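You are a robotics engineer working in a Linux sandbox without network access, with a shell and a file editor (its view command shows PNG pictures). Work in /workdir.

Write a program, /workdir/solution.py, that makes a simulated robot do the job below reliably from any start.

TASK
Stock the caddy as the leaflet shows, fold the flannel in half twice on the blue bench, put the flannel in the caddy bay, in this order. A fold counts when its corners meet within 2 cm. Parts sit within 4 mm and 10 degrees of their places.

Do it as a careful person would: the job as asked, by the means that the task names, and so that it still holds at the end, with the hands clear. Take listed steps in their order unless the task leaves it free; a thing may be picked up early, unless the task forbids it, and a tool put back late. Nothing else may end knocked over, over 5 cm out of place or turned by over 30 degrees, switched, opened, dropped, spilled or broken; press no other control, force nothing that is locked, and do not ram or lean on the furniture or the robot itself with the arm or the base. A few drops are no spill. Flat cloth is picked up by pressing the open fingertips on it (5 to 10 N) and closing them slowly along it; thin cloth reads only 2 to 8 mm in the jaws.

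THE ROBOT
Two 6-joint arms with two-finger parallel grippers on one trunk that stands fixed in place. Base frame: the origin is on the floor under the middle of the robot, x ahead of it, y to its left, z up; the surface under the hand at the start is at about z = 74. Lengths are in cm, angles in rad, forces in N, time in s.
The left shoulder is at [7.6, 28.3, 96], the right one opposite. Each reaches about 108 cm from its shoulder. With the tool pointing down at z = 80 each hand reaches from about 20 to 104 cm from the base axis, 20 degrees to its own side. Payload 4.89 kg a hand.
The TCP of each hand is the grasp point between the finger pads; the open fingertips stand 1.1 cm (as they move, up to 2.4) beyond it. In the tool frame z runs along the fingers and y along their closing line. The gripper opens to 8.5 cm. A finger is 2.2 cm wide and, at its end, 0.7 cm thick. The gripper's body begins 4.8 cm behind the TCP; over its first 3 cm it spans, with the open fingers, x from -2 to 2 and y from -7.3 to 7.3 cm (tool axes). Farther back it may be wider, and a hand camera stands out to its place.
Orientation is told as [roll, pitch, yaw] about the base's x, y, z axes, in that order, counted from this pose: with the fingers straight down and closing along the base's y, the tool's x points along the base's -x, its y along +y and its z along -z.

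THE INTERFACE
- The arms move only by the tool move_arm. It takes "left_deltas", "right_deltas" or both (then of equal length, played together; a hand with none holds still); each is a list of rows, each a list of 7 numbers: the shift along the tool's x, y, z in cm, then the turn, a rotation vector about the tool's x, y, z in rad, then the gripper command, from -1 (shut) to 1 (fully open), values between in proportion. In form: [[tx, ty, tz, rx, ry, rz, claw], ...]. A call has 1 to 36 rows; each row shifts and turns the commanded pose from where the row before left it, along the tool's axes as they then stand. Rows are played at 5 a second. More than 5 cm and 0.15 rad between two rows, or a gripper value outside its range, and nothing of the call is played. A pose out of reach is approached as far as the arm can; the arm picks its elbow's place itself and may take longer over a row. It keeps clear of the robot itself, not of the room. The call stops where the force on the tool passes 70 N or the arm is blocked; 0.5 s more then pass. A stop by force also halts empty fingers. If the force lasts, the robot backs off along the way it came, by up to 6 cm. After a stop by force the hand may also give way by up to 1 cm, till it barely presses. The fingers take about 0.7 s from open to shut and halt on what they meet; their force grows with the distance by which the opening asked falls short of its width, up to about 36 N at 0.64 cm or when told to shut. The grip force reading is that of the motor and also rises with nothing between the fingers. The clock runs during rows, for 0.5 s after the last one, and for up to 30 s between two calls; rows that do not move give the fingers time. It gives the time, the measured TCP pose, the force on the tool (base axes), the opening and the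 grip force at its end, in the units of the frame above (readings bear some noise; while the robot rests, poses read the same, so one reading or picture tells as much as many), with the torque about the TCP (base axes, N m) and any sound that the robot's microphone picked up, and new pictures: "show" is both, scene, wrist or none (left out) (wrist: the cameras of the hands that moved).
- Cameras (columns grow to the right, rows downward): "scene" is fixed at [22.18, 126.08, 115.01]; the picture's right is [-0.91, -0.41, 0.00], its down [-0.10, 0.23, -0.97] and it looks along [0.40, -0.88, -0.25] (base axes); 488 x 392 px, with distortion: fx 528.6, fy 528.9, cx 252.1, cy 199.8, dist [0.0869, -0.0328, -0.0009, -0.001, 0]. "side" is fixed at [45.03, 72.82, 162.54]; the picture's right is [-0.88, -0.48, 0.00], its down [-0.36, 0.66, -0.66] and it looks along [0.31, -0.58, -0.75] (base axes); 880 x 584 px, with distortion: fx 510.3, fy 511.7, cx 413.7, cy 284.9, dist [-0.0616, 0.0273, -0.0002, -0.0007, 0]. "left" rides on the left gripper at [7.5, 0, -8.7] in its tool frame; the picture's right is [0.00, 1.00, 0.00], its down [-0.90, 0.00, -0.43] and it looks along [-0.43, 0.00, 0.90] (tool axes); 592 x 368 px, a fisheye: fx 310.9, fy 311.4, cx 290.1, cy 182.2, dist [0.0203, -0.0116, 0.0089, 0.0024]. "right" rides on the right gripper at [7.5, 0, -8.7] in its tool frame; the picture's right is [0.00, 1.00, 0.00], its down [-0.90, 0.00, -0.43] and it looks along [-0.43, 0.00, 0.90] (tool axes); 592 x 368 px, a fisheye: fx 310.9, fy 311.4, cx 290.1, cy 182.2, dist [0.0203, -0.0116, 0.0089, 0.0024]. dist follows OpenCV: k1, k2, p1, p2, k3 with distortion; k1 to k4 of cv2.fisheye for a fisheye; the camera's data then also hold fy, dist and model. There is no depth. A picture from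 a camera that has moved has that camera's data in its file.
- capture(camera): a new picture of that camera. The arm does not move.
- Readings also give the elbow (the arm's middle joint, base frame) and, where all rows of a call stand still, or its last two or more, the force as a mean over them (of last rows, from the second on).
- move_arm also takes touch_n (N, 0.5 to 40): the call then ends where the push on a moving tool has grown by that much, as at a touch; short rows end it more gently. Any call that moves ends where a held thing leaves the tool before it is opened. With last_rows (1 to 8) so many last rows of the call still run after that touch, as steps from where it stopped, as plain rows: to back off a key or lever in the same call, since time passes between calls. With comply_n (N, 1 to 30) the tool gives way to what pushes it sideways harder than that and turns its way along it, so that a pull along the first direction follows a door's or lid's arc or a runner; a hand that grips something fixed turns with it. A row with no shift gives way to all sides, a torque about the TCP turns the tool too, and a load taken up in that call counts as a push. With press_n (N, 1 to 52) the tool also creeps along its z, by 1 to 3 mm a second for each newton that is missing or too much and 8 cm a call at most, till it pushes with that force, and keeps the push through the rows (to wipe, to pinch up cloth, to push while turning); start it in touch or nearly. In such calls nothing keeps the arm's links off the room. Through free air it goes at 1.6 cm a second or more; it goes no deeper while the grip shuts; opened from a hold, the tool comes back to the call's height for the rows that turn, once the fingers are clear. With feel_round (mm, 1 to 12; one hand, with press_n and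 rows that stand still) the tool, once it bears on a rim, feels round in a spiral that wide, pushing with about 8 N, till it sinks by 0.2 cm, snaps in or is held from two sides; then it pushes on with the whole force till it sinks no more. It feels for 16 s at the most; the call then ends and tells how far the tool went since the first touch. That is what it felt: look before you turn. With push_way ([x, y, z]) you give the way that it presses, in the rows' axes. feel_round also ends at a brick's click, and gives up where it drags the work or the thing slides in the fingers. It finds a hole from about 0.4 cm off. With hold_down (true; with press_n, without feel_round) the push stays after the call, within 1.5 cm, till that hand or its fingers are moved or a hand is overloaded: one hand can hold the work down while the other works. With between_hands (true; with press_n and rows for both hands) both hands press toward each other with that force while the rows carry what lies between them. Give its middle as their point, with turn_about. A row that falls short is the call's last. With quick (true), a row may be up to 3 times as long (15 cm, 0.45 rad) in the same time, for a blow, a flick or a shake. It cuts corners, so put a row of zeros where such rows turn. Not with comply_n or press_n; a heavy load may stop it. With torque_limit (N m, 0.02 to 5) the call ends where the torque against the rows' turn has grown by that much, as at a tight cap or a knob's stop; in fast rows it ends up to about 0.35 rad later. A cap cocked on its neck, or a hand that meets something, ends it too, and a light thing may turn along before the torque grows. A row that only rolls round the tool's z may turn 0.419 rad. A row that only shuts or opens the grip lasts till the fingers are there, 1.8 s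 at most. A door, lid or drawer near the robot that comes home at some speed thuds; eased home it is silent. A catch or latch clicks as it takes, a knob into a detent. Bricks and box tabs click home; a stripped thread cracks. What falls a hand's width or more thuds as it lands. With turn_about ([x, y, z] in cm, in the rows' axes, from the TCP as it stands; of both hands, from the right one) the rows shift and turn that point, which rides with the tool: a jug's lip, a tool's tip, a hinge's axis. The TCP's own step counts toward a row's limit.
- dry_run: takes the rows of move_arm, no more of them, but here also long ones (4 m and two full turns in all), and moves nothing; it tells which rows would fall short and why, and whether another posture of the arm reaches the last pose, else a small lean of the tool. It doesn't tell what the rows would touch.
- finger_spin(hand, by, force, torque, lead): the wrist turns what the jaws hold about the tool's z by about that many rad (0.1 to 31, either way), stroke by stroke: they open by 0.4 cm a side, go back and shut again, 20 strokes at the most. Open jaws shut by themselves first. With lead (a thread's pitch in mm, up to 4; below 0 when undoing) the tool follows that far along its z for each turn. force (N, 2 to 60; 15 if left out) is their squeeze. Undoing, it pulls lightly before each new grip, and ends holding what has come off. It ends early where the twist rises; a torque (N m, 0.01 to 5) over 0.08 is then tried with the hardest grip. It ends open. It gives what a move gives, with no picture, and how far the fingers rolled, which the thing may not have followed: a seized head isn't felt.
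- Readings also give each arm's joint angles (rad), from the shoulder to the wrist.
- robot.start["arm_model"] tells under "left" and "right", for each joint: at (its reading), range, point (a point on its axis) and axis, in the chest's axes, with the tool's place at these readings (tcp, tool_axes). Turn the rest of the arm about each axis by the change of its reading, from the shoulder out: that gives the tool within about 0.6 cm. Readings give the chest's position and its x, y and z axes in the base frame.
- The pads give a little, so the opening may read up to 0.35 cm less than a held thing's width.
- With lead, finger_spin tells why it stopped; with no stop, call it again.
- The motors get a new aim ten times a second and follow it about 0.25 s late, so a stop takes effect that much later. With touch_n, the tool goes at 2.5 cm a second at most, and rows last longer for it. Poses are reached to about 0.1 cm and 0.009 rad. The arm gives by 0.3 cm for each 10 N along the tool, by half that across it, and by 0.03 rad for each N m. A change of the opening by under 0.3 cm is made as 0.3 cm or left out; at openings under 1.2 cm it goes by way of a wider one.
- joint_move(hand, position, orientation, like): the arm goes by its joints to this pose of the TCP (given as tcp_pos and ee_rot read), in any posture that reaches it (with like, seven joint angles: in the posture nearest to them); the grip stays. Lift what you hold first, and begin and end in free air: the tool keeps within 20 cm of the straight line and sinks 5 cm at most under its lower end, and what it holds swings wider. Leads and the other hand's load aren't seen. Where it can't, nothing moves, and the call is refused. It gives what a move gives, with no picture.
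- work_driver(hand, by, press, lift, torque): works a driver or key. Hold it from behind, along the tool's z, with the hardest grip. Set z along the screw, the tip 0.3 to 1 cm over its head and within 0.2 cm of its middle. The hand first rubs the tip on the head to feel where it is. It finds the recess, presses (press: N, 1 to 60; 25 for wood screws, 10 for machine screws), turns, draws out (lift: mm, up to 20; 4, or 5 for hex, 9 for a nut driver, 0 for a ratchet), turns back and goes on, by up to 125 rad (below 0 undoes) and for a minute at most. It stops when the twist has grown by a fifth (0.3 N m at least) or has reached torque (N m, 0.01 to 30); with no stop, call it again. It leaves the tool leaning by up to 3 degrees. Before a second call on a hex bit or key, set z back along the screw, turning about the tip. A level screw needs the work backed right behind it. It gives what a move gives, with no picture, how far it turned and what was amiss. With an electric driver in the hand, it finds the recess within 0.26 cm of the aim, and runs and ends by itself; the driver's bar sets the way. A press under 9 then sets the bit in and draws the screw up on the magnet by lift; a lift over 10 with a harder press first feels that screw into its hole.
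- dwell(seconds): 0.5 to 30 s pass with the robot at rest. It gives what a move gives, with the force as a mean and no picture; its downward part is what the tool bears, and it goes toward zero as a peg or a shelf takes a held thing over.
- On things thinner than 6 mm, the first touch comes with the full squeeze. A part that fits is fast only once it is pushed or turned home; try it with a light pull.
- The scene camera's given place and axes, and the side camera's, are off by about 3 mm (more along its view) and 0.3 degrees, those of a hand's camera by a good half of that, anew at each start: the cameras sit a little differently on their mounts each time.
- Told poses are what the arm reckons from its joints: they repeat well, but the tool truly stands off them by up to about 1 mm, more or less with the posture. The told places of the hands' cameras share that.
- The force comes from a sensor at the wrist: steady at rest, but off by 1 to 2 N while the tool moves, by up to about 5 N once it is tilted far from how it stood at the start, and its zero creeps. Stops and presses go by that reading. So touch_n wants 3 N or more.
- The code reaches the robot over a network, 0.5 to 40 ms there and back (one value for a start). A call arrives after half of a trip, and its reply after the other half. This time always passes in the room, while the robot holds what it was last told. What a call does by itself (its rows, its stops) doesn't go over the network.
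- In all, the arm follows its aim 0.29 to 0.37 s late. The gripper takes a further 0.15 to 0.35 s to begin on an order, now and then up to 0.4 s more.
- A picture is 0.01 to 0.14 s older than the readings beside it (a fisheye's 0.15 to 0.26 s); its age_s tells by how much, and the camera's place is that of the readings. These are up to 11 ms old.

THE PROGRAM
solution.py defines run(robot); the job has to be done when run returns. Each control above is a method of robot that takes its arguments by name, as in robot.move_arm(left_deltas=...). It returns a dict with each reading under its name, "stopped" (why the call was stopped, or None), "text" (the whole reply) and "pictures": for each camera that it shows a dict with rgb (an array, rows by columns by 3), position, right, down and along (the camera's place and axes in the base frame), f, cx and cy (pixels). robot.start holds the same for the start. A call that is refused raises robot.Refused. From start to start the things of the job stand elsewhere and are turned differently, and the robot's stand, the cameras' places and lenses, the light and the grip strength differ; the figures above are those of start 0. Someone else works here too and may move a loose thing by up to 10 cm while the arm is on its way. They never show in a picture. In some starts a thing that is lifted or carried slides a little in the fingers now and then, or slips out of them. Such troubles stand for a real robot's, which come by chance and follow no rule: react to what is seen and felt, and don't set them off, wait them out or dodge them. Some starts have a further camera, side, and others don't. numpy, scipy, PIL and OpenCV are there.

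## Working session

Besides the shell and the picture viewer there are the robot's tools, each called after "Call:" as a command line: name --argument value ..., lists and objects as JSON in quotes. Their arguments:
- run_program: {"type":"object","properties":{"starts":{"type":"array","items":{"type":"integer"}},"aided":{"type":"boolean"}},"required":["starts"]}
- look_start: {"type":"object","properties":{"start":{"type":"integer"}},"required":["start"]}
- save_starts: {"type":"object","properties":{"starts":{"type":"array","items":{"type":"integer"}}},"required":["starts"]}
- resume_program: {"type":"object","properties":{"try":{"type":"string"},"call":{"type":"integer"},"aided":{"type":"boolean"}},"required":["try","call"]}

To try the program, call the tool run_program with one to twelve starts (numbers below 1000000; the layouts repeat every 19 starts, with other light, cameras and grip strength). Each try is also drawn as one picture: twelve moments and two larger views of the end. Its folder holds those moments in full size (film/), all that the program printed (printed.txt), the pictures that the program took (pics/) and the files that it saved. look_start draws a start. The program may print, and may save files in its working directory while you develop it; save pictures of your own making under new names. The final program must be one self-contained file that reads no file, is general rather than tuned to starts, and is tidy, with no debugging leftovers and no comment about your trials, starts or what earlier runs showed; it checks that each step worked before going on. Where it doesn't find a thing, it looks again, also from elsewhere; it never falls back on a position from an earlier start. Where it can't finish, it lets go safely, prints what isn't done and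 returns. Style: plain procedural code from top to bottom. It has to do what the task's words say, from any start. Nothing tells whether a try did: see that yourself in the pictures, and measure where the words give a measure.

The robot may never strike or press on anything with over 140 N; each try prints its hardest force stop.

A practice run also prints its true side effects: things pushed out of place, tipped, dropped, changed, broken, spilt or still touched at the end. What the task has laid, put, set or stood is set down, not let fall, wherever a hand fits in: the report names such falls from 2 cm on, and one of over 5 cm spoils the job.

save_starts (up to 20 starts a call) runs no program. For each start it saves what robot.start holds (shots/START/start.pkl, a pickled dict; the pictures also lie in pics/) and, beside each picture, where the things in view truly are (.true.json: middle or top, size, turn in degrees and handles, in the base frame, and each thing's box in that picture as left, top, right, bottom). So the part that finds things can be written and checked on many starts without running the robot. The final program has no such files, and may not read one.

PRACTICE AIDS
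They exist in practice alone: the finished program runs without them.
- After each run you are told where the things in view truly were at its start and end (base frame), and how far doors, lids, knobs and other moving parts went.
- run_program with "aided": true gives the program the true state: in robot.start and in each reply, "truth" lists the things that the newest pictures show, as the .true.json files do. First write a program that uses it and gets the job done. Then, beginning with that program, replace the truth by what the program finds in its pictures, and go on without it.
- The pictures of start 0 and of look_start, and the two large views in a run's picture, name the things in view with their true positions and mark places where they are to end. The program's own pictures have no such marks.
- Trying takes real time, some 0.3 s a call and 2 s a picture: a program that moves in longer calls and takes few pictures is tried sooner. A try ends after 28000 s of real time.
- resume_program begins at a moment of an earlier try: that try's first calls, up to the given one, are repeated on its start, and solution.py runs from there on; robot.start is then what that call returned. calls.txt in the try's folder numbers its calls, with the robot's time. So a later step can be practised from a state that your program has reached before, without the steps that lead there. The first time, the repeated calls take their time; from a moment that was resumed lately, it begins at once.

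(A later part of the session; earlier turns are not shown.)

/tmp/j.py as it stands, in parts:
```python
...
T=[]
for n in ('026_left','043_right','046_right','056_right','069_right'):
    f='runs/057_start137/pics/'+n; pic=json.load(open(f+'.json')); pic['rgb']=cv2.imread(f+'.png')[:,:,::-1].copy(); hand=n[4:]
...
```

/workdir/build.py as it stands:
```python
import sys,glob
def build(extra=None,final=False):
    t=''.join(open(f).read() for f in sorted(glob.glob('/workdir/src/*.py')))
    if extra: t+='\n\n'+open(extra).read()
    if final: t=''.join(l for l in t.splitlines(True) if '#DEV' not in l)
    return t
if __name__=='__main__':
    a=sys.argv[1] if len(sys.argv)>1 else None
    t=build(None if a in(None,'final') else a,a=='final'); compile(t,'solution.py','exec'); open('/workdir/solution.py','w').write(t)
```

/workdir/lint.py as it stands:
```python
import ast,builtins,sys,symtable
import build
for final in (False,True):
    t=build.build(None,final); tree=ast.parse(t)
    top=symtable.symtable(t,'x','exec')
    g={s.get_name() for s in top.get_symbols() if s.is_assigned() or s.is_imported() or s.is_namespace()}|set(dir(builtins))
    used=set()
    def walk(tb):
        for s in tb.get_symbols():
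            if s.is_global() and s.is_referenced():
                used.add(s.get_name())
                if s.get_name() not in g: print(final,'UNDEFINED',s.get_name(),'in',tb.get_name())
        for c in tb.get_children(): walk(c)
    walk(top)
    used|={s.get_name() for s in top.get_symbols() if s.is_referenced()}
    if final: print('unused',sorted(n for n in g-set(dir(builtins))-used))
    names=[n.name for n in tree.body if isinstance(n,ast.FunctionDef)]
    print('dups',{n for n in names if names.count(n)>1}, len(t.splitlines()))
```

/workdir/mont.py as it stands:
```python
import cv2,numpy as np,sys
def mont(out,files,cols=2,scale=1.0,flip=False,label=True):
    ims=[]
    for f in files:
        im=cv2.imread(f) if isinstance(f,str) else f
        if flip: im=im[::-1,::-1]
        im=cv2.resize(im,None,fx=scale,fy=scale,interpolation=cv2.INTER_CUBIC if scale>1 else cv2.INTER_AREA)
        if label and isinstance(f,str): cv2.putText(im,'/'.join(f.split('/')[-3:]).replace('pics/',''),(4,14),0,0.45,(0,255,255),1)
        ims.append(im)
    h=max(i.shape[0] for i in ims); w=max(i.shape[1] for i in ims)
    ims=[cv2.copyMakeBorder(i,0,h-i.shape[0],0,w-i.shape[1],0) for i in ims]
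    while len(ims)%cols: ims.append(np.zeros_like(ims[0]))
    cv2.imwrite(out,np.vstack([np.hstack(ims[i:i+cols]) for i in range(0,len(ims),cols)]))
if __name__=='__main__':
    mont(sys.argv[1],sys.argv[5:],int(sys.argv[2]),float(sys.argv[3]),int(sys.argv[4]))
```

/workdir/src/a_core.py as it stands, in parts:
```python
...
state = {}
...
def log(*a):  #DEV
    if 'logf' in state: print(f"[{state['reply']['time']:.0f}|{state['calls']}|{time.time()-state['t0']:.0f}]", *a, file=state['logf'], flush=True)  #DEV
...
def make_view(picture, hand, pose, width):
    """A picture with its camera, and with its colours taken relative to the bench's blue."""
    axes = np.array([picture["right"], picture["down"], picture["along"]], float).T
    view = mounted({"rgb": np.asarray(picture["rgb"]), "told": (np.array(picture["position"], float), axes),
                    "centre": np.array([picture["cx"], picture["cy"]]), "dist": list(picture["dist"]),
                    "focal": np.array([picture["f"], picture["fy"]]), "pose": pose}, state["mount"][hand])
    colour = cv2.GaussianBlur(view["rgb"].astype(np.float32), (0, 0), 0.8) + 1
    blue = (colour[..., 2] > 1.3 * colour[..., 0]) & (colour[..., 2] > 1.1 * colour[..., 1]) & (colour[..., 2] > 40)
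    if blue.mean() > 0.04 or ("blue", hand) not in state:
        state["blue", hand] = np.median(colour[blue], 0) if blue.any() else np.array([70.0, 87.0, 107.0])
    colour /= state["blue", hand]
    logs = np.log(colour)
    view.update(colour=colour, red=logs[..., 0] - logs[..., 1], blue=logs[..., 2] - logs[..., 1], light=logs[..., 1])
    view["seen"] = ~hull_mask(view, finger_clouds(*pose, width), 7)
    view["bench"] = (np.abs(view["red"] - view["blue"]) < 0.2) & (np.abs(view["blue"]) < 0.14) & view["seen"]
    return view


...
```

View /workdir/v/a.png

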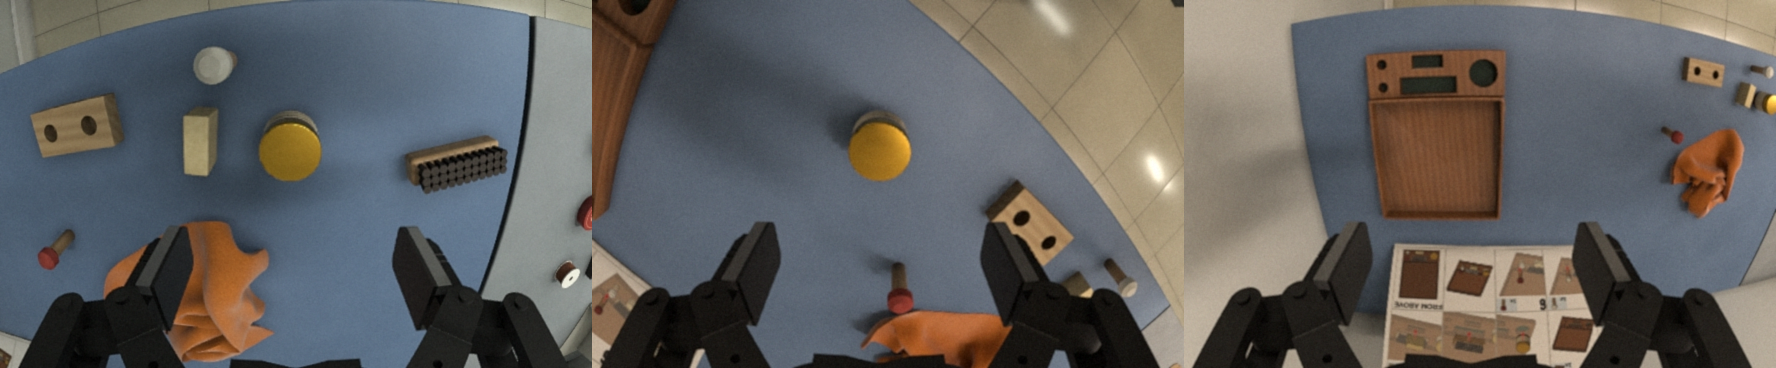

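```bash
cd /workdir && python3 - <<'E'
p='src/a_core.py'; s=open(p).read()
old='''    blue = (colour[..., 2] > 1.3 * colour[..., 0]) & (colour[..., 2] > 1.1 * colour[..., 1]) & (colour[..., 2] > 40)
'''
new='''    blueness = (colour[..., 2] / colour[..., 0] - 1) * (colour[..., 2] > 40)
    least = state.setdefault(("least blueness", hand), np.clip(np.percentile(blueness, 90) - 0.16, 0.06, 0.3))
    blue = (blueness > least) & (colour[..., 2] > (1 + least / 3) * colour[..., 1])
'''
assert old in s; open(p,'w').write(s.replace(old,new))
E
python3 build.py final; sed -i "s/for n in ('026_left','043_right','046_right','056_right','069_right')/for n in ('026_left','043_right','056_right','069_right')/" /tmp/j.py && python3 /tmp/j.py; python3 - <<'E'
import numpy as np,glob,cv2
r=[]
for d in sorted(glob.glob('runs/05[457]_*')):
    for h in('002_left','003_right'):
        c=cv2.GaussianBlur(cv2.imread(d+'/pics/'+h+'.png')[:,:,::-1].astype(np.float32),(0,0),.8)+1
        b=(c[...,2]/c[...,0]-1)*(c[...,2]>40); l=np.clip(np.percentile(b,90)-.16,.06,.3); n=(b>l)&(c[...,2]>(1+l/3)*c[...,1])
        o=(b>.3)&(c[...,2]>1.1*c[...,1])
        if o.mean()>.04:
            e=np.log(np.median(c[n],0)/np.median(c[o],0)); r.append((round(float(abs(e[0]-e[2])),3),round(float(n.mean()),2),d[5:],h))
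print(sorted(r)[-4:],min(x[1] for x in r))
E
cat tailpics.py pv.py; for s in 140 144 147; do echo $s; ls runs/057_start$s/pics | grep png | sort -n | tail -52 | sed 's/.png//' | tr '\n' ' '; echo; done
```

```text
026_left 0.86 [60.62 37.44 76.3 ] (np.float64(0.86), array([60.62, 37.44, 76.3 ])) [135 104  31] [0.44, -1.37, 0.07] [ 81.28  97.53 115.1 ]
043_right 0.83 [59.75 -0.3  76.3 ] (np.float64(0.83), array([59.75, -0.3 , 76.3 ])) [157 111  33] [0.44, -1.34, 0.08] [ 93.02 102.06 114.03]
056_right 0.83 [59.72 -0.33 76.3 ] (np.float64(0.83), array([59.72, -0.33, 76.3 ])) [157 112  33] [0.43, -1.32, 0.09] [ 93.44 102.47 114.45]
069_right 0.83 [59.69 -0.28 76.3 ] (np.float64(0.83), array([59.69, -0.28, 76.3 ])) [157 111  34] [0.44, -1.32, 0.08] [ 92.22 101.15 113.02]
[(0.006, 0.37, '055_start125', '003_right'), (0.015, 0.35, '054_start123', '003_right'), (0.022, 0.34, '057_start138', '003_right'), (0.031, 0.43, '057_start138', '002_left')] 0.28
import glob,sys,os
out=[]
for s in sys.argv[1:]:
    fs=sorted(glob.glob(f'runs/*_start{s}/pics/*.png')); fs=[os.path.basename(f) for f in fs]
    i=max(i for i in range(1,len(fs)) if 'right' in fs[i] and 'right' in fs[i-1] and 'right' in fs[i-2])
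    # i: in-bay picture; i-1 caddy; i-3 overview at corner
    n=lambda k:str(int(fs[k][:3]))
    out.append(f"{s}:{n(i-17)},{n(i-13)},{n(i-7)},{n(i-3)},{n(i)}")
print(' '.join(out))
import sys,cv2,glob,numpy as np
from mont import mont
# pv.py cols scale RUN:n,n  pictures of a final build by file number, cropped round the flannel
ims=[]
for a in sys.argv[3:]:
    d,ns=a.split(':')
    for n in ns.split(','):
        f=glob.glob(f'runs/*_start{d}/pics/{int(n):03d}_*.png')[-1]
        i=cv2.imread(f); b,g,r=[i[...,k].astype(float) for k in range(3)]
        m=((r>1.35*g)&(g>1.5*b)&(r>50)).astype(np.uint8); m=cv2.morphologyEx(m,cv2.MORPH_OPEN,np.ones((5,5),np.uint8))
        k,l,st,c=cv2.connectedComponentsWithStats(m)
        if k>1:
            j=1+st[1:,4].argmax(); x,y,w,h=st[j,:4]; s=max(w,h)//2+12; cx,cy=x+w//2,y+h//2
            p=cv2.copyMakeBorder(i,400,400,400,400,0); i=p[cy+400-s:cy+400+s,cx+400-s:cx+400+s]
        i=cv2.resize(i,(400,400),interpolation=cv2.INTER_CUBIC)
        i=cv2.convertScaleAbs(i,alpha=1.25); cv2.putText(i,d+':'+n,(4,18),0,0.65,(0,255,255),2); ims.append(i)
mont('v/a.png',ims,int(sys.argv[1]),float(sys.argv[2]))
140
282_right 284_right 295_left 296_right 298_left 299_right 301_left 302_right 315_left 316_right 319_left 320_right 333_left 334_right 336_left 337_right 354_left 355_right 364_left 365_right 368_left 378_left 379_right 381_left 382_right 387_left 388_right 396_left 397_right 413_left 414_right 423_left 424_right 432_left 433_right 435_left 436_right 442_left 443_right 450_left 451_right 460_left 461_right 470_left 471_right 479_left 480_right 483_right 496_right 499_left 501_left 516_left 
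144
579_right 589_left 590_right 592_left 593_right 606_left 607_right 624_left 625_right 628_left 631_left 632_right 644_left 645_right 662_left 663_right 665_left 666_right 679_left 680_right 683_left 692_left 693_right 695_left 696_right 701_left 702_right 709_left 710_right 727_left 728_right 736_left 737_right 745_left 746_right 748_left 749_right 755_left 756_right 763_left 764_right 773_left 774_right 782_left 783_right 791_left 792_right 795_right 808_right 811_left 813_left 826_left 
147
324_left 330_left 338_right 343_left 344_right 346_left 347_right 350_left 359_right 362_right 373_left 374_right 376_left 377_right 390_left 391_right 393_left 394_right 408_left 409_right 412_left 422_left 423_right 425_left 426_right 431_left 432_right 440_left 441_right 457_left 458_right 467_left 468_right 476_left 477_right 479_left 480_right 486_left 487_right 494_left 495_right 504_left 505_right 514_left 515_right 523_left 524_right 527_right 540_right 543_left 545_left 560_left 
```

```bash
cd /workdir && python3 pv.py 7 0.68 140:364,379,397,414,433,451,461,471,480,496,365,368,423,443 144:679,693,710,728,746,764,774,783,792,808,680,683,736,756 147:408,423,441,458,477,495,505,515,524,540,409,412,467,487
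```

```text
(no output)
```

View /workdir/v/a.png

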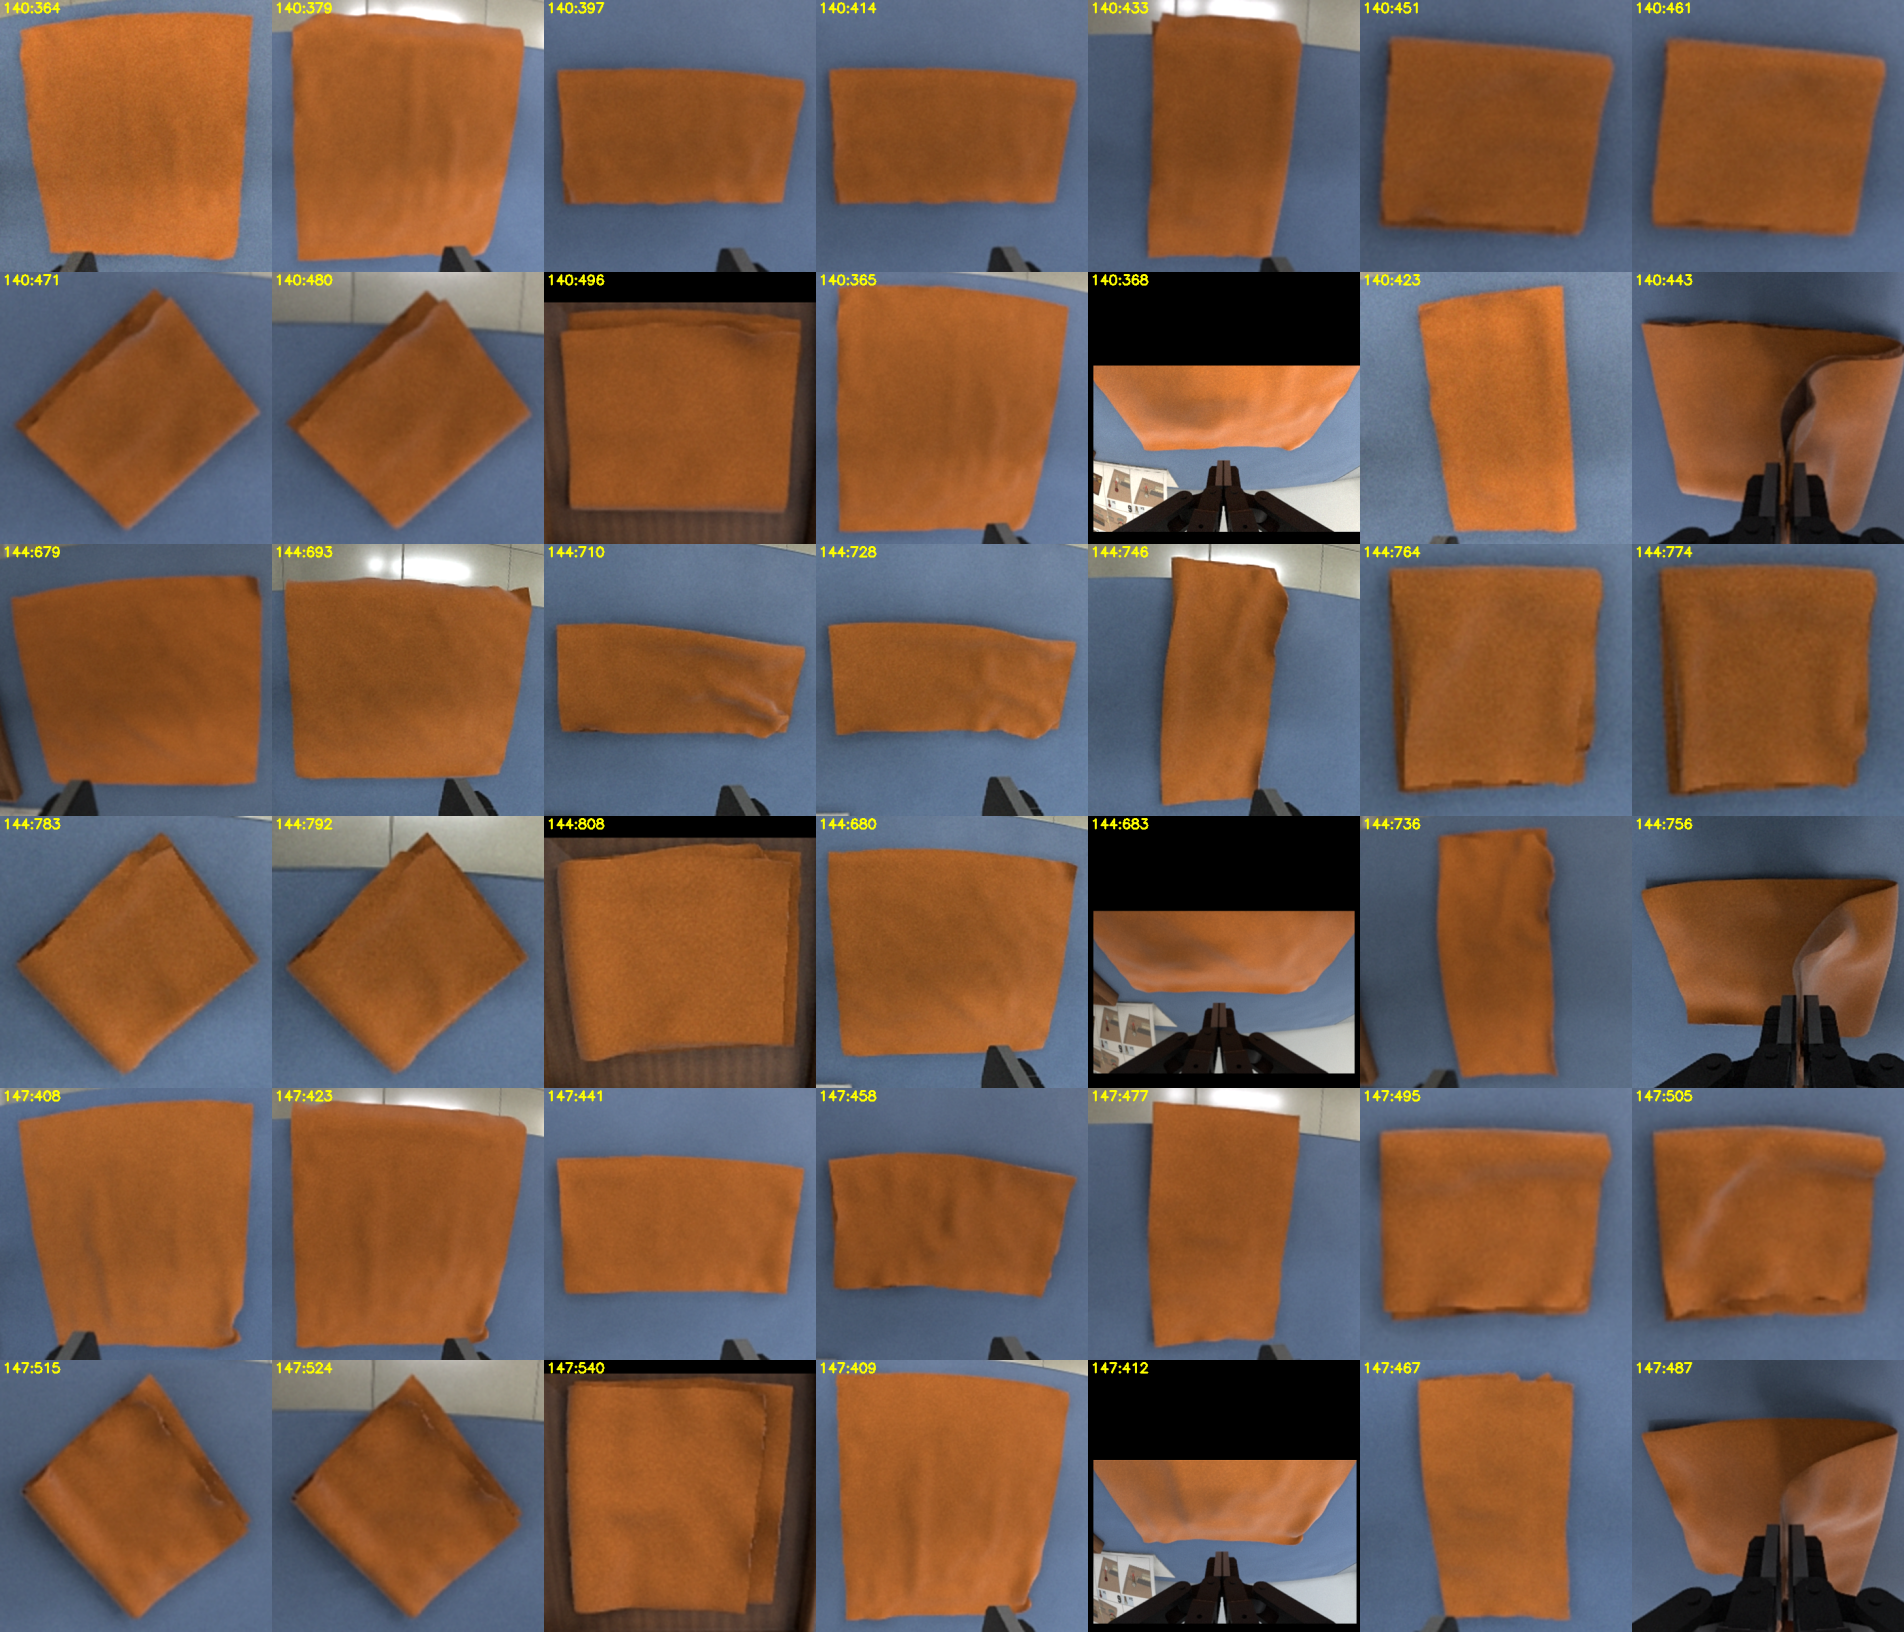

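```bash
cd /workdir && grep -n "LOOP" solution.py src/*.py | head -30 && python3 lint.py | tail -5 && ls runs 2>/dev/null | tail -3; ls -d */ | tail -20
```

```text
solution.py:1926:LOOP = 1.0
solution.py:2015:        ends[hand] = box[:2] + np.array([far - bites[-1] - LOOP, near[1] + aside]) @ axes
src/h_fold.py:260:LOOP = 1.0
src/h_fold.py:352:        ends[hand] = box[:2] + np.array([far - bites[-1] - LOOP, near[1] + aside]) @ axes
dups set() 2326
unused ['run']
dups set() 2237
057_start146
057_start147
057_start148
src/
src_old1/
src_old10/
src_old11/
src_old12/
src_old13/
src_old14/
src_old15/
src_old16/
src_old17/
src_old2/
src_old3/
src_old4/
src_old5/
src_old6/
src_old7/
src_old8/
src_old9/
start0/
v/
```

```bash
cd /workdir && sed -n 1915,2130p solution.py
```

```text
def berth_corner(box):
    """Turns the folded flannel's near left corner to the bench's near edge; once it is so, slides it until that corner overhangs."""
    turn = wrap(state["front"][1] + math.pi / 4 - box[2])
    goal = berth(box, math.pi / 4, CORNER_OVERHANG * (abs(turn) < 0.5))
    return slide([(box, goal, {"right": (box[3:] / 2 - 7.0) * [-1, 1]}, yaw) for yaw in (math.pi / 2, -math.pi / 2)], OPEN)


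# ---------------------------------------------------------------- folding the flannel

PITCH = 0.75
# The length that the bend of a fold takes up.
LOOP = 1.0


def slanted(hand, xy, height, angle, pitch, splay):
    """The pose whose fingertips are there and close in the upright plane along `angle`: pitched that way, and swung inward by `splay`."""
    way = heading(angle)
    axes = tool_axes(0.0, pitch * way) @ DOWN @ tool_axes(angle - SIDE[hand] * math.pi / 2, -SIDE[hand] * splay * across(way))
    return at_height(xy, BENCH_Z + height) - TIP * axes[:, 2], axes


def steer(stages, angle, splay, **options):
    """Takes the fingertips through stages of ({hand: xy}, height, pitch, opening). Tells whether nothing stopped them."""
    return travel({hand: [(*slanted(hand, spots[hand], height, angle, pitch, splay), width) for spots, height, pitch, width in stages]
                   for hand in stages[0][0]}, **options)


def moved(spots, shift):
    return {hand: xy + shift for hand, xy in spots.items()}


def apart(spots):
    """These places of the hands, drawn apart far enough for the hands to turn."""
    return {hand: xy + 6.0 * (len(spots) - 1) * SIDE[hand] * LEFT for hand, xy in spots.items()}


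def edge_spot(xy, angle):
    """Where the line from xy along this angle is just short of the bench's near edge."""
    return xy + (overhang(xy) - 0.3) / math.cos(angle - state["front"][1]) * heading(angle)


def scooping(spots, angle, back, height, width):
    """The stage that has the lower fingertips so far back from these spots and so high."""
    shift = width / 2 * heading(PITCH) + (TIP - tip_length(width)) * heading(PITCH - math.pi / 2)
    return moved(spots, (shift[0] - back) * heading(angle)), height + shift[1], PITCH, width


def take_by_faces(spots, angle, splay):
    """Brings one finger of each hand up under the overhanging flannel and shuts the other on it from above."""
    first, *rest = scooping(spots, angle, 5.0, 10.0, OPEN)
    if not (steer([(apart(first), *rest)], angle, splay, step=4.5)
            and steer([scooping(spots, angle, 4.5, -3.8, OPEN)], angle, splay, step=3.0, rest=1)):
        raise Trouble("an arm was stopped on its way to the flannel")
    steps = [(0.0, -3.8, OPEN)] * 2 + [(0.1, -2.4, OPEN), (0.4, -0.8, OPEN)] + [(0.4, -0.6, width) for width in np.arange(7.8, 2.5, -0.5)]
    steps += [(0.3, -0.2, 2.2), (0.2, 0.1, 1.6), (0.1, 0.4, 1.2), (0.0, 0.7, 0.0)]
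    steer([scooping(spots, angle, *step) for step in steps], angle, splay, step=1.2, rest=5)
    if not all(holds(hand) for hand in spots):
        back_off(spots, angle, splay)
        raise Trouble("the fingers did not catch the flannel")


def back_off(spots, angle, splay):
    """Lets go of the flannel where it was taken by its faces."""
    steer([(spots, 0.9, PITCH, None)], angle, splay, step=1.5)
    steer([scooping(spots, angle, 0.7, -1.0, 3.5)] * 4 + [scooping(spots, angle, 6.0, -1.0, 3.5), scooping(spots, angle, 6.0, 10.0, 3.5)],
          angle, splay, step=1.5)


def smooth_down(spots, height, angle, pitch, splay, stroke, width):
    """Opens the fingers to this width, and with one of them strokes the end that they held over, in an arc that ends at this shift."""
    way, level = unit(stroke), math.copysign(0.12, stroke @ heading(angle))
    level = max(pitch, level, key=lambda pitch: pitch / level)
    steer([(spots, height, pitch, 1.2)] * 3 + [(moved(spots, (width / 2 - 0.6) * way), height + 0.9, pitch, width)] * 3, angle, splay, step=1.0)
    steer([(moved(spots, width / 2 * way + share * stroke), height + rise, level, None) for share, rise in ((0.35, 0.9), (0.7, 0.4), (1.0, -0.2))],
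          angle, splay, step=0.6)
    withdraw(*spots)


def flip_stages(starts, ends, pitch, *sweeps):
    """Stages on the arc from the starts over to the ends, by the angle swept."""
    radius = max(np.linalg.norm(ends[hand] - starts[hand]) for hand in HANDS) / 2
    return [({hand: ends[hand] + (1 + math.cos(sweep)) / 2 * (starts[hand] - ends[hand]) for hand in HANDS},
             np.interp(sweep, (0, 2), (0.9, 1.5)) + 0.6 * radius * math.sin(sweep), np.interp(sweep, (0.3, 2.8), (PITCH, pitch)), None)
            for sweep in sweeps]


def plan_flip(points, box, free):
    """Where the fingertips take the box's near side, where they lay it so that its corners meet the far ones, and how deep they bite.

    The hands in `free` are on sides that end in the sheet's own corners; they keep off these, and the fold goes by them.
    """
    axes = frame(box[2])
    corners = {(end, hand): axes @ (real_corner(points, box, np.array([end, SIDE[hand]]))[0] - box[:2]) for end in (-1, 1) for hand in HANDS}
    aside = np.mean([corners[1, hand][1] - corners[-1, hand][1] for hand in free])
    spots, ends, bites = {}, {}, []
    for hand in HANDS:
        near = np.array([-box[3] / 2, corners[-1, hand][1] - SIDE[hand] * (3.6 if hand in free else 2.2)])
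        spots[hand] = edge_spot(box[:2] + near @ axes, box[2])
        bites.append((spots[hand] - box[:2]) @ axes[0] - near[0])
        far = corners[1, hand if hand in free else free[0]][0]
        ends[hand] = box[:2] + np.array([far - bites[-1] - LOOP, near[1] + aside]) @ axes
    return spots, ends, max(bites)


def flip(points, box, free):
    """Takes the overhanging side by its faces and lays it over onto the far side.

    Where the far side is hard to reach, the hands first draw the flannel nearer. Pictures from the top of the arc, before and after
    the grip, tell how far the grip dragged the flannel: by that much the far side is nearer, and the bite is deeper too.
    """
    spots, ends, bite = plan_flip(points, box, free)
    angle, inward = box[2], heading(box[2])
    splay = 0.25 if box[4] < 20.0 else 0.05
    options = [(pitch + 2.0 * max(pitch - 0.1, 0.0) + 0.07 * draw, draw, pitch)
               for draw in range(0, int(box[3] / 2 - 5)) for pitch in np.arange(-0.3, 0.6, 0.1)
               if min(spare_reach(hand, *slanted(hand, ends[hand] + (bite + 1.0 - draw) * inward, 1.5, angle, pitch, splay)) for hand in HANDS) > 1.0]
    if not options:
        raise Trouble("the flannel's far side is out of reach")
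    _, draw, pitch = min(options)
    (tops, height, top_pitch, _), = flip_stages(spots, ends, pitch, 1.9)
    steer([(apart(tops), height + 5.0, top_pitch, 0.0), (tops, height, top_pitch, 0.0)], angle, splay, step=4.5, rest=2)
    before = [(*flannel_outline([look(hand)]), corner_of(box, [1, SIDE[hand]])) for hand in HANDS]
    if max(np.linalg.norm(corner_shift(points, True, *sight)) for sight in before) > 1.3:
        raise Trouble("the flannel is not where it was")
    take_by_faces(spots, angle, splay)
    starts, ends = moved(spots, -draw * inward), moved(ends, -draw * inward)
    state["flannel"] = box[:2] + (box[3] / 4 - draw) * inward
    try:
        if not steer(flip_stages(starts, ends, pitch, 0.0, 0.4, 0.8, 1.2, 1.6, 1.9), angle, splay, step=1.5, rest=2) or not all(map(holds, HANDS)):
            raise Trouble("the flannel slipped out of the fingers")
        shifts = np.array([corner_shift(outline - draw * inward, real, *flannel_outline([look(hand)]), corner - draw * inward)
                           for hand, (outline, real, corner) in zip(HANDS, before)]) @ frame(angle).T
        if np.abs(shifts).max() > 2.5:
            raise Trouble("the flannel is not where it was")
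        ends = {hand: ends[hand] + np.array([2.0 * shift[0], shifts[:, 1].mean()]) @ frame(angle) for hand, shift in zip(HANDS, shifts)}
        bite -= shifts[:, 0].mean()
        if not steer(flip_stages(starts, ends, pitch, 2.2, 2.5, 2.8, math.pi), angle, splay, step=1.2, rest=2) or not all(map(holds, HANDS)):
            raise Trouble("the flannel slipped out of the fingers")
    except Trouble:
        swept = math.acos(np.clip(1 - 2 * (tip_of("left")[:2] - starts["left"]) @ inward / ((ends["left"] - starts["left"]) @ inward), -1, 1))
        steer(flip_stages(starts, ends, pitch, *np.linspace(swept, 0.0, 6)), angle, splay, step=1.5)
        back_off(starts, angle, splay)
        raise
    smooth_down(ends, 1.5, angle, pitch, splay, (bite + 0.2) * inward, 3.4)


# ---------------------------------------------------------------- putting the flannel away

BAY_SIZE = np.array([21.0, 21.4])
BAY_FLOOR = 0.5


def check_caddy():
    """Looks whether the caddy still stands where it did, and follows it if not."""
    caddy = spot_caddy([view_from_above("right", state["caddy"][:2] + 10.0 * AHEAD, 26.0, 0.0)])
    if caddy is not None and 2.0 < np.linalg.norm((caddy - state["caddy"])[:2]) < 12.0 and abs(wrap(caddy[2] - state["caddy"][2])) < 0.5:
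        state["caddy"] = caddy


def put_in_bay(points, box):
    """Takes all layers by their overhanging open corner, hangs the folded flannel and lays it square in the middle of the bay."""
    park("left")
    check_caddy()
    angle = box[2] - math.pi / 4
    tip = points[points @ heading(angle) < (points @ heading(angle)).min() + 0.3].mean(0)
    spots = {"right": edge_spot(tip, angle)}
    bite, reach = np.linalg.norm(spots["right"] - tip), np.linalg.norm(spots["right"] - box[:2])
    free = reach + np.linalg.norm(box[3:]) / 2
    take_by_faces(spots, angle, 0.0)
    new_angle = state["caddy"][2] + wrap(-state["caddy"][2], math.pi / 2) - math.pi / 4
    way, hold = heading(new_angle), {"right": (0.0, math.pi / 2)}
    end = from_caddy(state["caddy"], BAY_MIDDLE)[:2] - (reach - 0.9) * way
    swing(hold, [(spots["right"] + run * free * heading(angle), height * free, angle, tilt)
                 for run, height, tilt in ((0.1, 0.3, PITCH), (0.4, 0.8, 0.5), (0.7, 1.3, 0.3))], step=1.8)
    swing(hold, [(end + free * way, free + 6.0, new_angle, 0.3)], rest=4)
    swing(hold, [(end + run * free * way, BAY_FLOOR + 1.5 + height * free, new_angle, tilt)
                 for run, height, tilt in ((1.0, 0.92, 0.3), (0.55, 0.6, 0.4), (0.2, 0.25, 0.45), (0.0, 0.0, 0.45))], step=1.2)
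    smooth_down({"right": end}, BAY_FLOOR + 1.5, new_angle, 0.45, 0.0, -(bite - 0.5) * way, 2.0)


def flannel_on_caddy():
    """Looks down into the caddy. Gives the flannel's points in and over it, from the bay's middle and in the caddy's axes."""
    middle = from_caddy(state["caddy"], BAY_MIDDLE)[:2]
    view = view_from_above("right", middle + 3.0 * AHEAD, 22.0, 0.0)
    orange = to_map(view, coloured(view, "flannel") & (view["red"] > 0.63) & (view["blue"] < -0.8), BENCH_Z + 1.2) > 0.5
    cloth = largest(cv2.morphologyEx(orange.astype(np.uint8), cv2.MORPH_OPEN, disc(6)) > 0)
    return (MAP_XY[cloth & caddy_map(2.0)] - middle) @ frame(state["caddy"][2]).T


def press_in_bay(spot, width):
    """The pose that has the right hand's fingertips on the bay's floor at this place; the hand comes to 4 cm above it."""
    poses = tip_poses({"right": (from_caddy(state["caddy"], BAY_MIDDLE + spot)[:2], BAY_FLOOR, 0.0, 0.0)}, slack=0)
    come_over(poses, width, 4.0)
    return poses


def centre_in_bay():
    """Checks that the folded flannel lies in the bay, and slides it to the middle where it is near a wall."""
    for _ in range(4):
        cloth = flannel_on_caddy()
        if not 0.75 < len(cloth) * CELL ** 2 / (SHORT_SIDE * LONG_SIDE / 4) < 1.3:
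            break
        offset = (cloth.min(0) + cloth.max(0)) / 2
        if (np.abs(cloth) < BAY_SIZE / 2).all() and np.linalg.norm(offset) < 2.0:
            return
        (position, axes), = press_in_bay(offset, 6.0).values()
        move("right", position - UP, axes, step=0.4, touch_n=3.0)
        travel({"right": [(None,), (place_of("right") - at_height(offset @ frame(state["caddy"][2]), 0.0),)]}, step=0.6, press_n=5.0)
        withdraw("right")
    raise Trouble("the flannel does not lie folded in the bay")


def fetch_back():
    """If the flannel has come down in the bay, pinches it up and lays it on the bench again."""
    cloth = flannel_on_caddy()
    within = cloth[(np.abs(cloth) < BAY_SIZE / 2 - [3.0, 5.5]).all(1)]
```

```bash
cd /workdir && ls 057_start140 057_start140/film | head -40; ls *.py; tail -30 057_start140/printed.txt
```

```text
all.py
an.py
an2.py
an3.py
an4.py
an5.py
an6.py
build.py
cor.py
cor2.py
devcam.py
end.py
geo.py
hist.py
inner.py
inner2.py
inner3.py
inner4.py
kv.py
lint.py
mont.py
off.py
ov.py
pk.py
pk2.py
pv.py
rep.py
rep2.py
show.py
solution.py
sv.py
t1.py
t10.py
t11.py
t12.py
t13.py
t14.py
t15.py
t16.py
t17.py
t2.py
t20.py
t21.py
t22.py
t23.py
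t24.py
t25.py
t26.py
t27.py
t28.py
t29.py
t3.py
t30.py
t31.py
t32.py
t33.py
t34.py
t35.py
t4.py
t5.py
t6.py
t7.py
t8.py
t9.py
tailpics.py
truth.pyls: cannot access '057_start140': No such file or directory
ls: cannot access '057_start140/film': No such file or directory
tail: cannot open '057_start140/printed.txt' for reading: No such file or directory
```

```bash
cd /workdir && ls -d */057_start140 ../*/057_start140 2>/dev/null; cat cor2.py | head -50; cat end.py | head -30; D=$(ls -d */057_start140 | head -1); ls $D; cat $D/printed.txt | tail
```

```text
runs/057_start140
exec(open('inner.py').read().split("def add")[0])
def est(points,box,signs,mid=5.5,half=2.5):
    depths = box[3:] / 2 - (points - box[:2]) @ frame(box[2]).T * signs
    beside = (depths < 2.0) & (np.abs(depths[:, ::-1] - mid) < half)
    apex = np.array([np.median(depth[near]) if near.any() else 0.0 for depth, near in zip(depths.T, beside.T)])
    short = (depths - apex).sum(1) / math.sqrt(2)
    tip = depths[short < short.min() + 0.08].mean(0) - 0.1
    return apex,tip,short.min()
R=[]
for name,folds,points,box,c in pickle.load(open('/tmp/cor.pkl','rb')):
    l=(c[:,:2]-box[:2])@frame(box[2]).T
    for signs in CORNERS:
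        t=box[3:]/2-l*signs; k=np.nonzero((t<4).all(1))[0]
        if len(k)==0: continue
        a,tip,s=est(points,box,signs); a2=est(points,box,signs,3.5,1.5)[0]
        R.append(np.r_[folds,signs[0],t[k].mean(0),np.abs(c[k,2]-74.2).max(),a,tip,s,a2,t[k].min(0)])
R=np.array(R)
for folds in (0,1):
  for end in (-1,1):
    for lab,sel in (('flat',R[:,4]<0.5),('curl',R[:,4]>=0.5)):
      for lab2,sel2 in (('sharp',R[:,9]<0.1),('blunt',R[:,9]>=0.1)):
        m=(R[:,0]==folds)&(R[:,1]==end)&sel&sel2
        if m.sum()<3: continue
        r=R[m]; f=lambda e:'%s±%s'%(np.median(e,0).round(2),e.std(0).round(2))
        print(folds,end,lab,lab2,m.sum(),'line',f(r[:,5:7]-r[:,2:4]),'near',f(r[:,10:12]-r[:,2:4]),'tip',f(r[:,7:9]-r[:,2:4]),'tip-line',f(r[:,7:9]-r[:,5:7]))
import numpy as np
C={125:[[70.2,-23.8,74.6],[69.8,-24.4,75.1],[68.4,-25.1,74.6],[69.0,-25.2,75.1]],
126:[[84.3,-25.3,74.6],[83.8,-25.3,74.7],[83.8,-24.6,74.9],[83.1,-26.1,75.0]],
127:[[83.9,-30.8,76.2],[83.7,-30.2,74.6],[83.5,-30.3,74.8],[83.6,-30.8,76.1]],
128:[[77.7,-30.1,75.0],[77.6,-31.6,76.5],[77.6,-30.8,76.5],[80.7,-32.0,75.2]],
129:[[73.2,-25.3,75.1],[73.0,-25.9,75.1],[73.7,-25.2,75.4],[73.5,-24.8,75.2]],
130:[[73.6,-34.3,75.4],[73.2,-34.7,75.6],[73.4,-34.4,74.8],[73.9,-34.0,74.6]],
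131:[[73.5,-25.2,75.1],[74.5,-25.3,74.9],[73.0,-32.0,74.9],[76.9,-26.5,75.0]],
132:[[72.7,-25.6,74.6],[73.4,-26.0,74.8],[73.5,-25.1,75.4],[72.9,-26.3,75.2]],
133:[[79.9,-34.4,75.1],[78.9,-35.4,75.8],[80.0,-34.3,74.8],[80.0,-34.2,74.6]],
134:[[72.9,-30.8,75.4],[73.1,-31.9,75.7],[72.9,-30.3,74.8],[72.9,-30.7,75.0]],
135:[[73.0,-34.6,74.8],[74.7,-36.3,75.1],[73.8,-34.6,76.1],[74.6,-35.7,74.6]],
136:[[79.0,-30.2,74.9],[79.7,-31.3,74.6],[78.0,-30.8,75.4],[78.3,-30.3,75.1]]}
for k,c in C.items():
    c=np.array(c); D=np.linalg.norm(c[:,None]-c,axis=-1); D2=np.linalg.norm(c[:,None,:2]-c[:,:2],axis=-1)
    print(k,'3D %.2f 2D %.2f'%(D.max(),D2.max()),'adjacent',np.round([D[i,(i+1)%4] for i in range(4)],1))
calls.txt
film
film.png
pics
printed.txt
solution.py
```

```bash
cd /workdir && cat pv.py; for s in 138 139 141 142 143 145 146 148; do echo $s $(ls runs/057_start$s/pics/*.png | tail -8 | xargs -n1 basename); done; tail -5 runs/057_start140/calls.txt
```

```text
import sys,cv2,glob,numpy as np
from mont import mont
# pv.py cols scale RUN:n,n  pictures of a final build by file number, cropped round the flannel
ims=[]
for a in sys.argv[3:]:
    d,ns=a.split(':')
    for n in ns.split(','):
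        f=glob.glob(f'runs/*_start{d}/pics/{int(n):03d}_*.png')[-1]
        i=cv2.imread(f); b,g,r=[i[...,k].astype(float) for k in range(3)]
        m=((r>1.35*g)&(g>1.5*b)&(r>50)).astype(np.uint8); m=cv2.morphologyEx(m,cv2.MORPH_OPEN,np.ones((5,5),np.uint8))
        k,l,st,c=cv2.connectedComponentsWithStats(m)
        if k>1:
            j=1+st[1:,4].argmax(); x,y,w,h=st[j,:4]; s=max(w,h)//2+12; cx,cy=x+w//2,y+h//2
            p=cv2.copyMakeBorder(i,400,400,400,400,0); i=p[cy+400-s:cy+400+s,cx+400-s:cx+400+s]
        i=cv2.resize(i,(400,400),interpolation=cv2.INTER_CUBIC)
        i=cv2.convertScaleAbs(i,alpha=1.25); cv2.putText(i,d+':'+n,(4,18),0,0.65,(0,255,255),2); ims.append(i)
mont('v/a.png',ims,int(sys.argv[1]),float(sys.argv[2]))
138 435_right.png 438_right.png 451_right.png 454_left.png 456_left.png 471_left.png 474_left.png 487_left.png
139 417_right.png 425_left.png 426_right.png 430_right.png 443_right.png 446_left.png 448_left.png 462_left.png
141 548_right.png 557_left.png 558_right.png 561_right.png 574_right.png 577_left.png 579_left.png 589_left.png
142 481_right.png 490_left.png 491_right.png 494_right.png 507_right.png 510_left.png 512_left.png 526_left.png
143 530_right.png 538_left.png 539_right.png 542_right.png 555_right.png 558_left.png 560_left.png 571_left.png
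145 462_right.png 470_left.png 471_right.png 474_right.png 487_right.png 490_left.png 492_left.png 504_left.png
146 508_right.png 516_left.png 517_right.png 520_right.png 533_right.png 536_left.png 538_left.png 552_left.png
148 586_right.png 595_left.png 596_right.png 599_right.png 611_right.png 614_left.png 616_left.png 632_left.png
458 1003.4 s move_arm
459 1005.0 s move_arm
460 1009.3 s move_arm
461 1009.3 s capture
462 1012.3 s move_arm
```

```bash
cd /workdir && for s in 138 139 140 141 142 143 145 146 147 148; do echo $s $(ls runs/057_start$s/pics/*.png | tail -22 | xargs -n1 basename | sed 's/.png//; s/right/r/; s/left/l/'); done
```

```text
138 377_r 386_l 387_r 389_l 390_r 396_l 397_r 404_l 405_r 414_l 415_r 424_l 425_r 434_l 435_r 438_r 451_r 454_l 456_l 471_l 474_l 487_l
139 360_r 368_l 369_r 378_l 379_r 381_l 382_r 387_l 388_r 396_l 397_r 406_l 407_r 416_l 417_r 425_l 426_r 430_r 443_r 446_l 448_l 462_l
140 414_r 423_l 424_r 432_l 433_r 435_l 436_r 442_l 443_r 450_l 451_r 460_l 461_r 470_l 471_r 479_l 480_r 483_r 496_r 499_l 501_l 516_l
141 492_r 501_l 502_r 510_l 511_r 513_l 514_r 519_l 520_r 528_l 529_r 538_l 539_r 547_l 548_r 557_l 558_r 561_r 574_r 577_l 579_l 589_l
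142 425_r 433_l 434_r 443_l 444_r 446_l 447_r 452_l 453_r 461_l 462_r 471_l 472_r 480_l 481_r 490_l 491_r 494_r 507_r 510_l 512_l 526_l
143 473_r 482_l 483_r 491_l 492_r 494_l 495_r 500_l 501_r 509_l 510_r 519_l 520_r 529_l 530_r 538_l 539_r 542_r 555_r 558_l 560_l 571_l
145 405_r 413_l 414_r 423_l 424_r 426_l 427_r 432_l 433_r 441_l 442_r 451_l 452_r 461_l 462_r 470_l 471_r 474_r 487_r 490_l 492_l 504_l
146 451_r 460_l 461_r 469_l 470_r 472_l 473_r 478_l 479_r 487_l 488_r 497_l 498_r 507_l 508_r 516_l 517_r 520_r 533_r 536_l 538_l 552_l
147 458_r 467_l 468_r 476_l 477_r 479_l 480_r 486_l 487_r 494_l 495_r 504_l 505_r 514_l 515_r 523_l 524_r 527_r 540_r 543_l 545_l 560_l
148 530_r 539_l 540_r 548_l 549_r 551_l 552_r 557_l 558_r 566_l 567_r 576_l 577_r 585_l 586_r 595_l 596_r 599_r 611_r 614_l 616_l 632_l
```

```bash
cd /workdir && python3 pv.py 4 1.0 138:435 139:426 141:558 142:491 143:539 145:471 146:517 148:596 140:480 147:524 2>&1 | tail -3; cp v/a.png v/b.png;  python3 pv.py 4 1.0 138:415 139:407 141:539 142:472 143:520 145:452 146:498 148:577 140:461 147:505 2>&1 | tail -3
```

```text
(no output)
```

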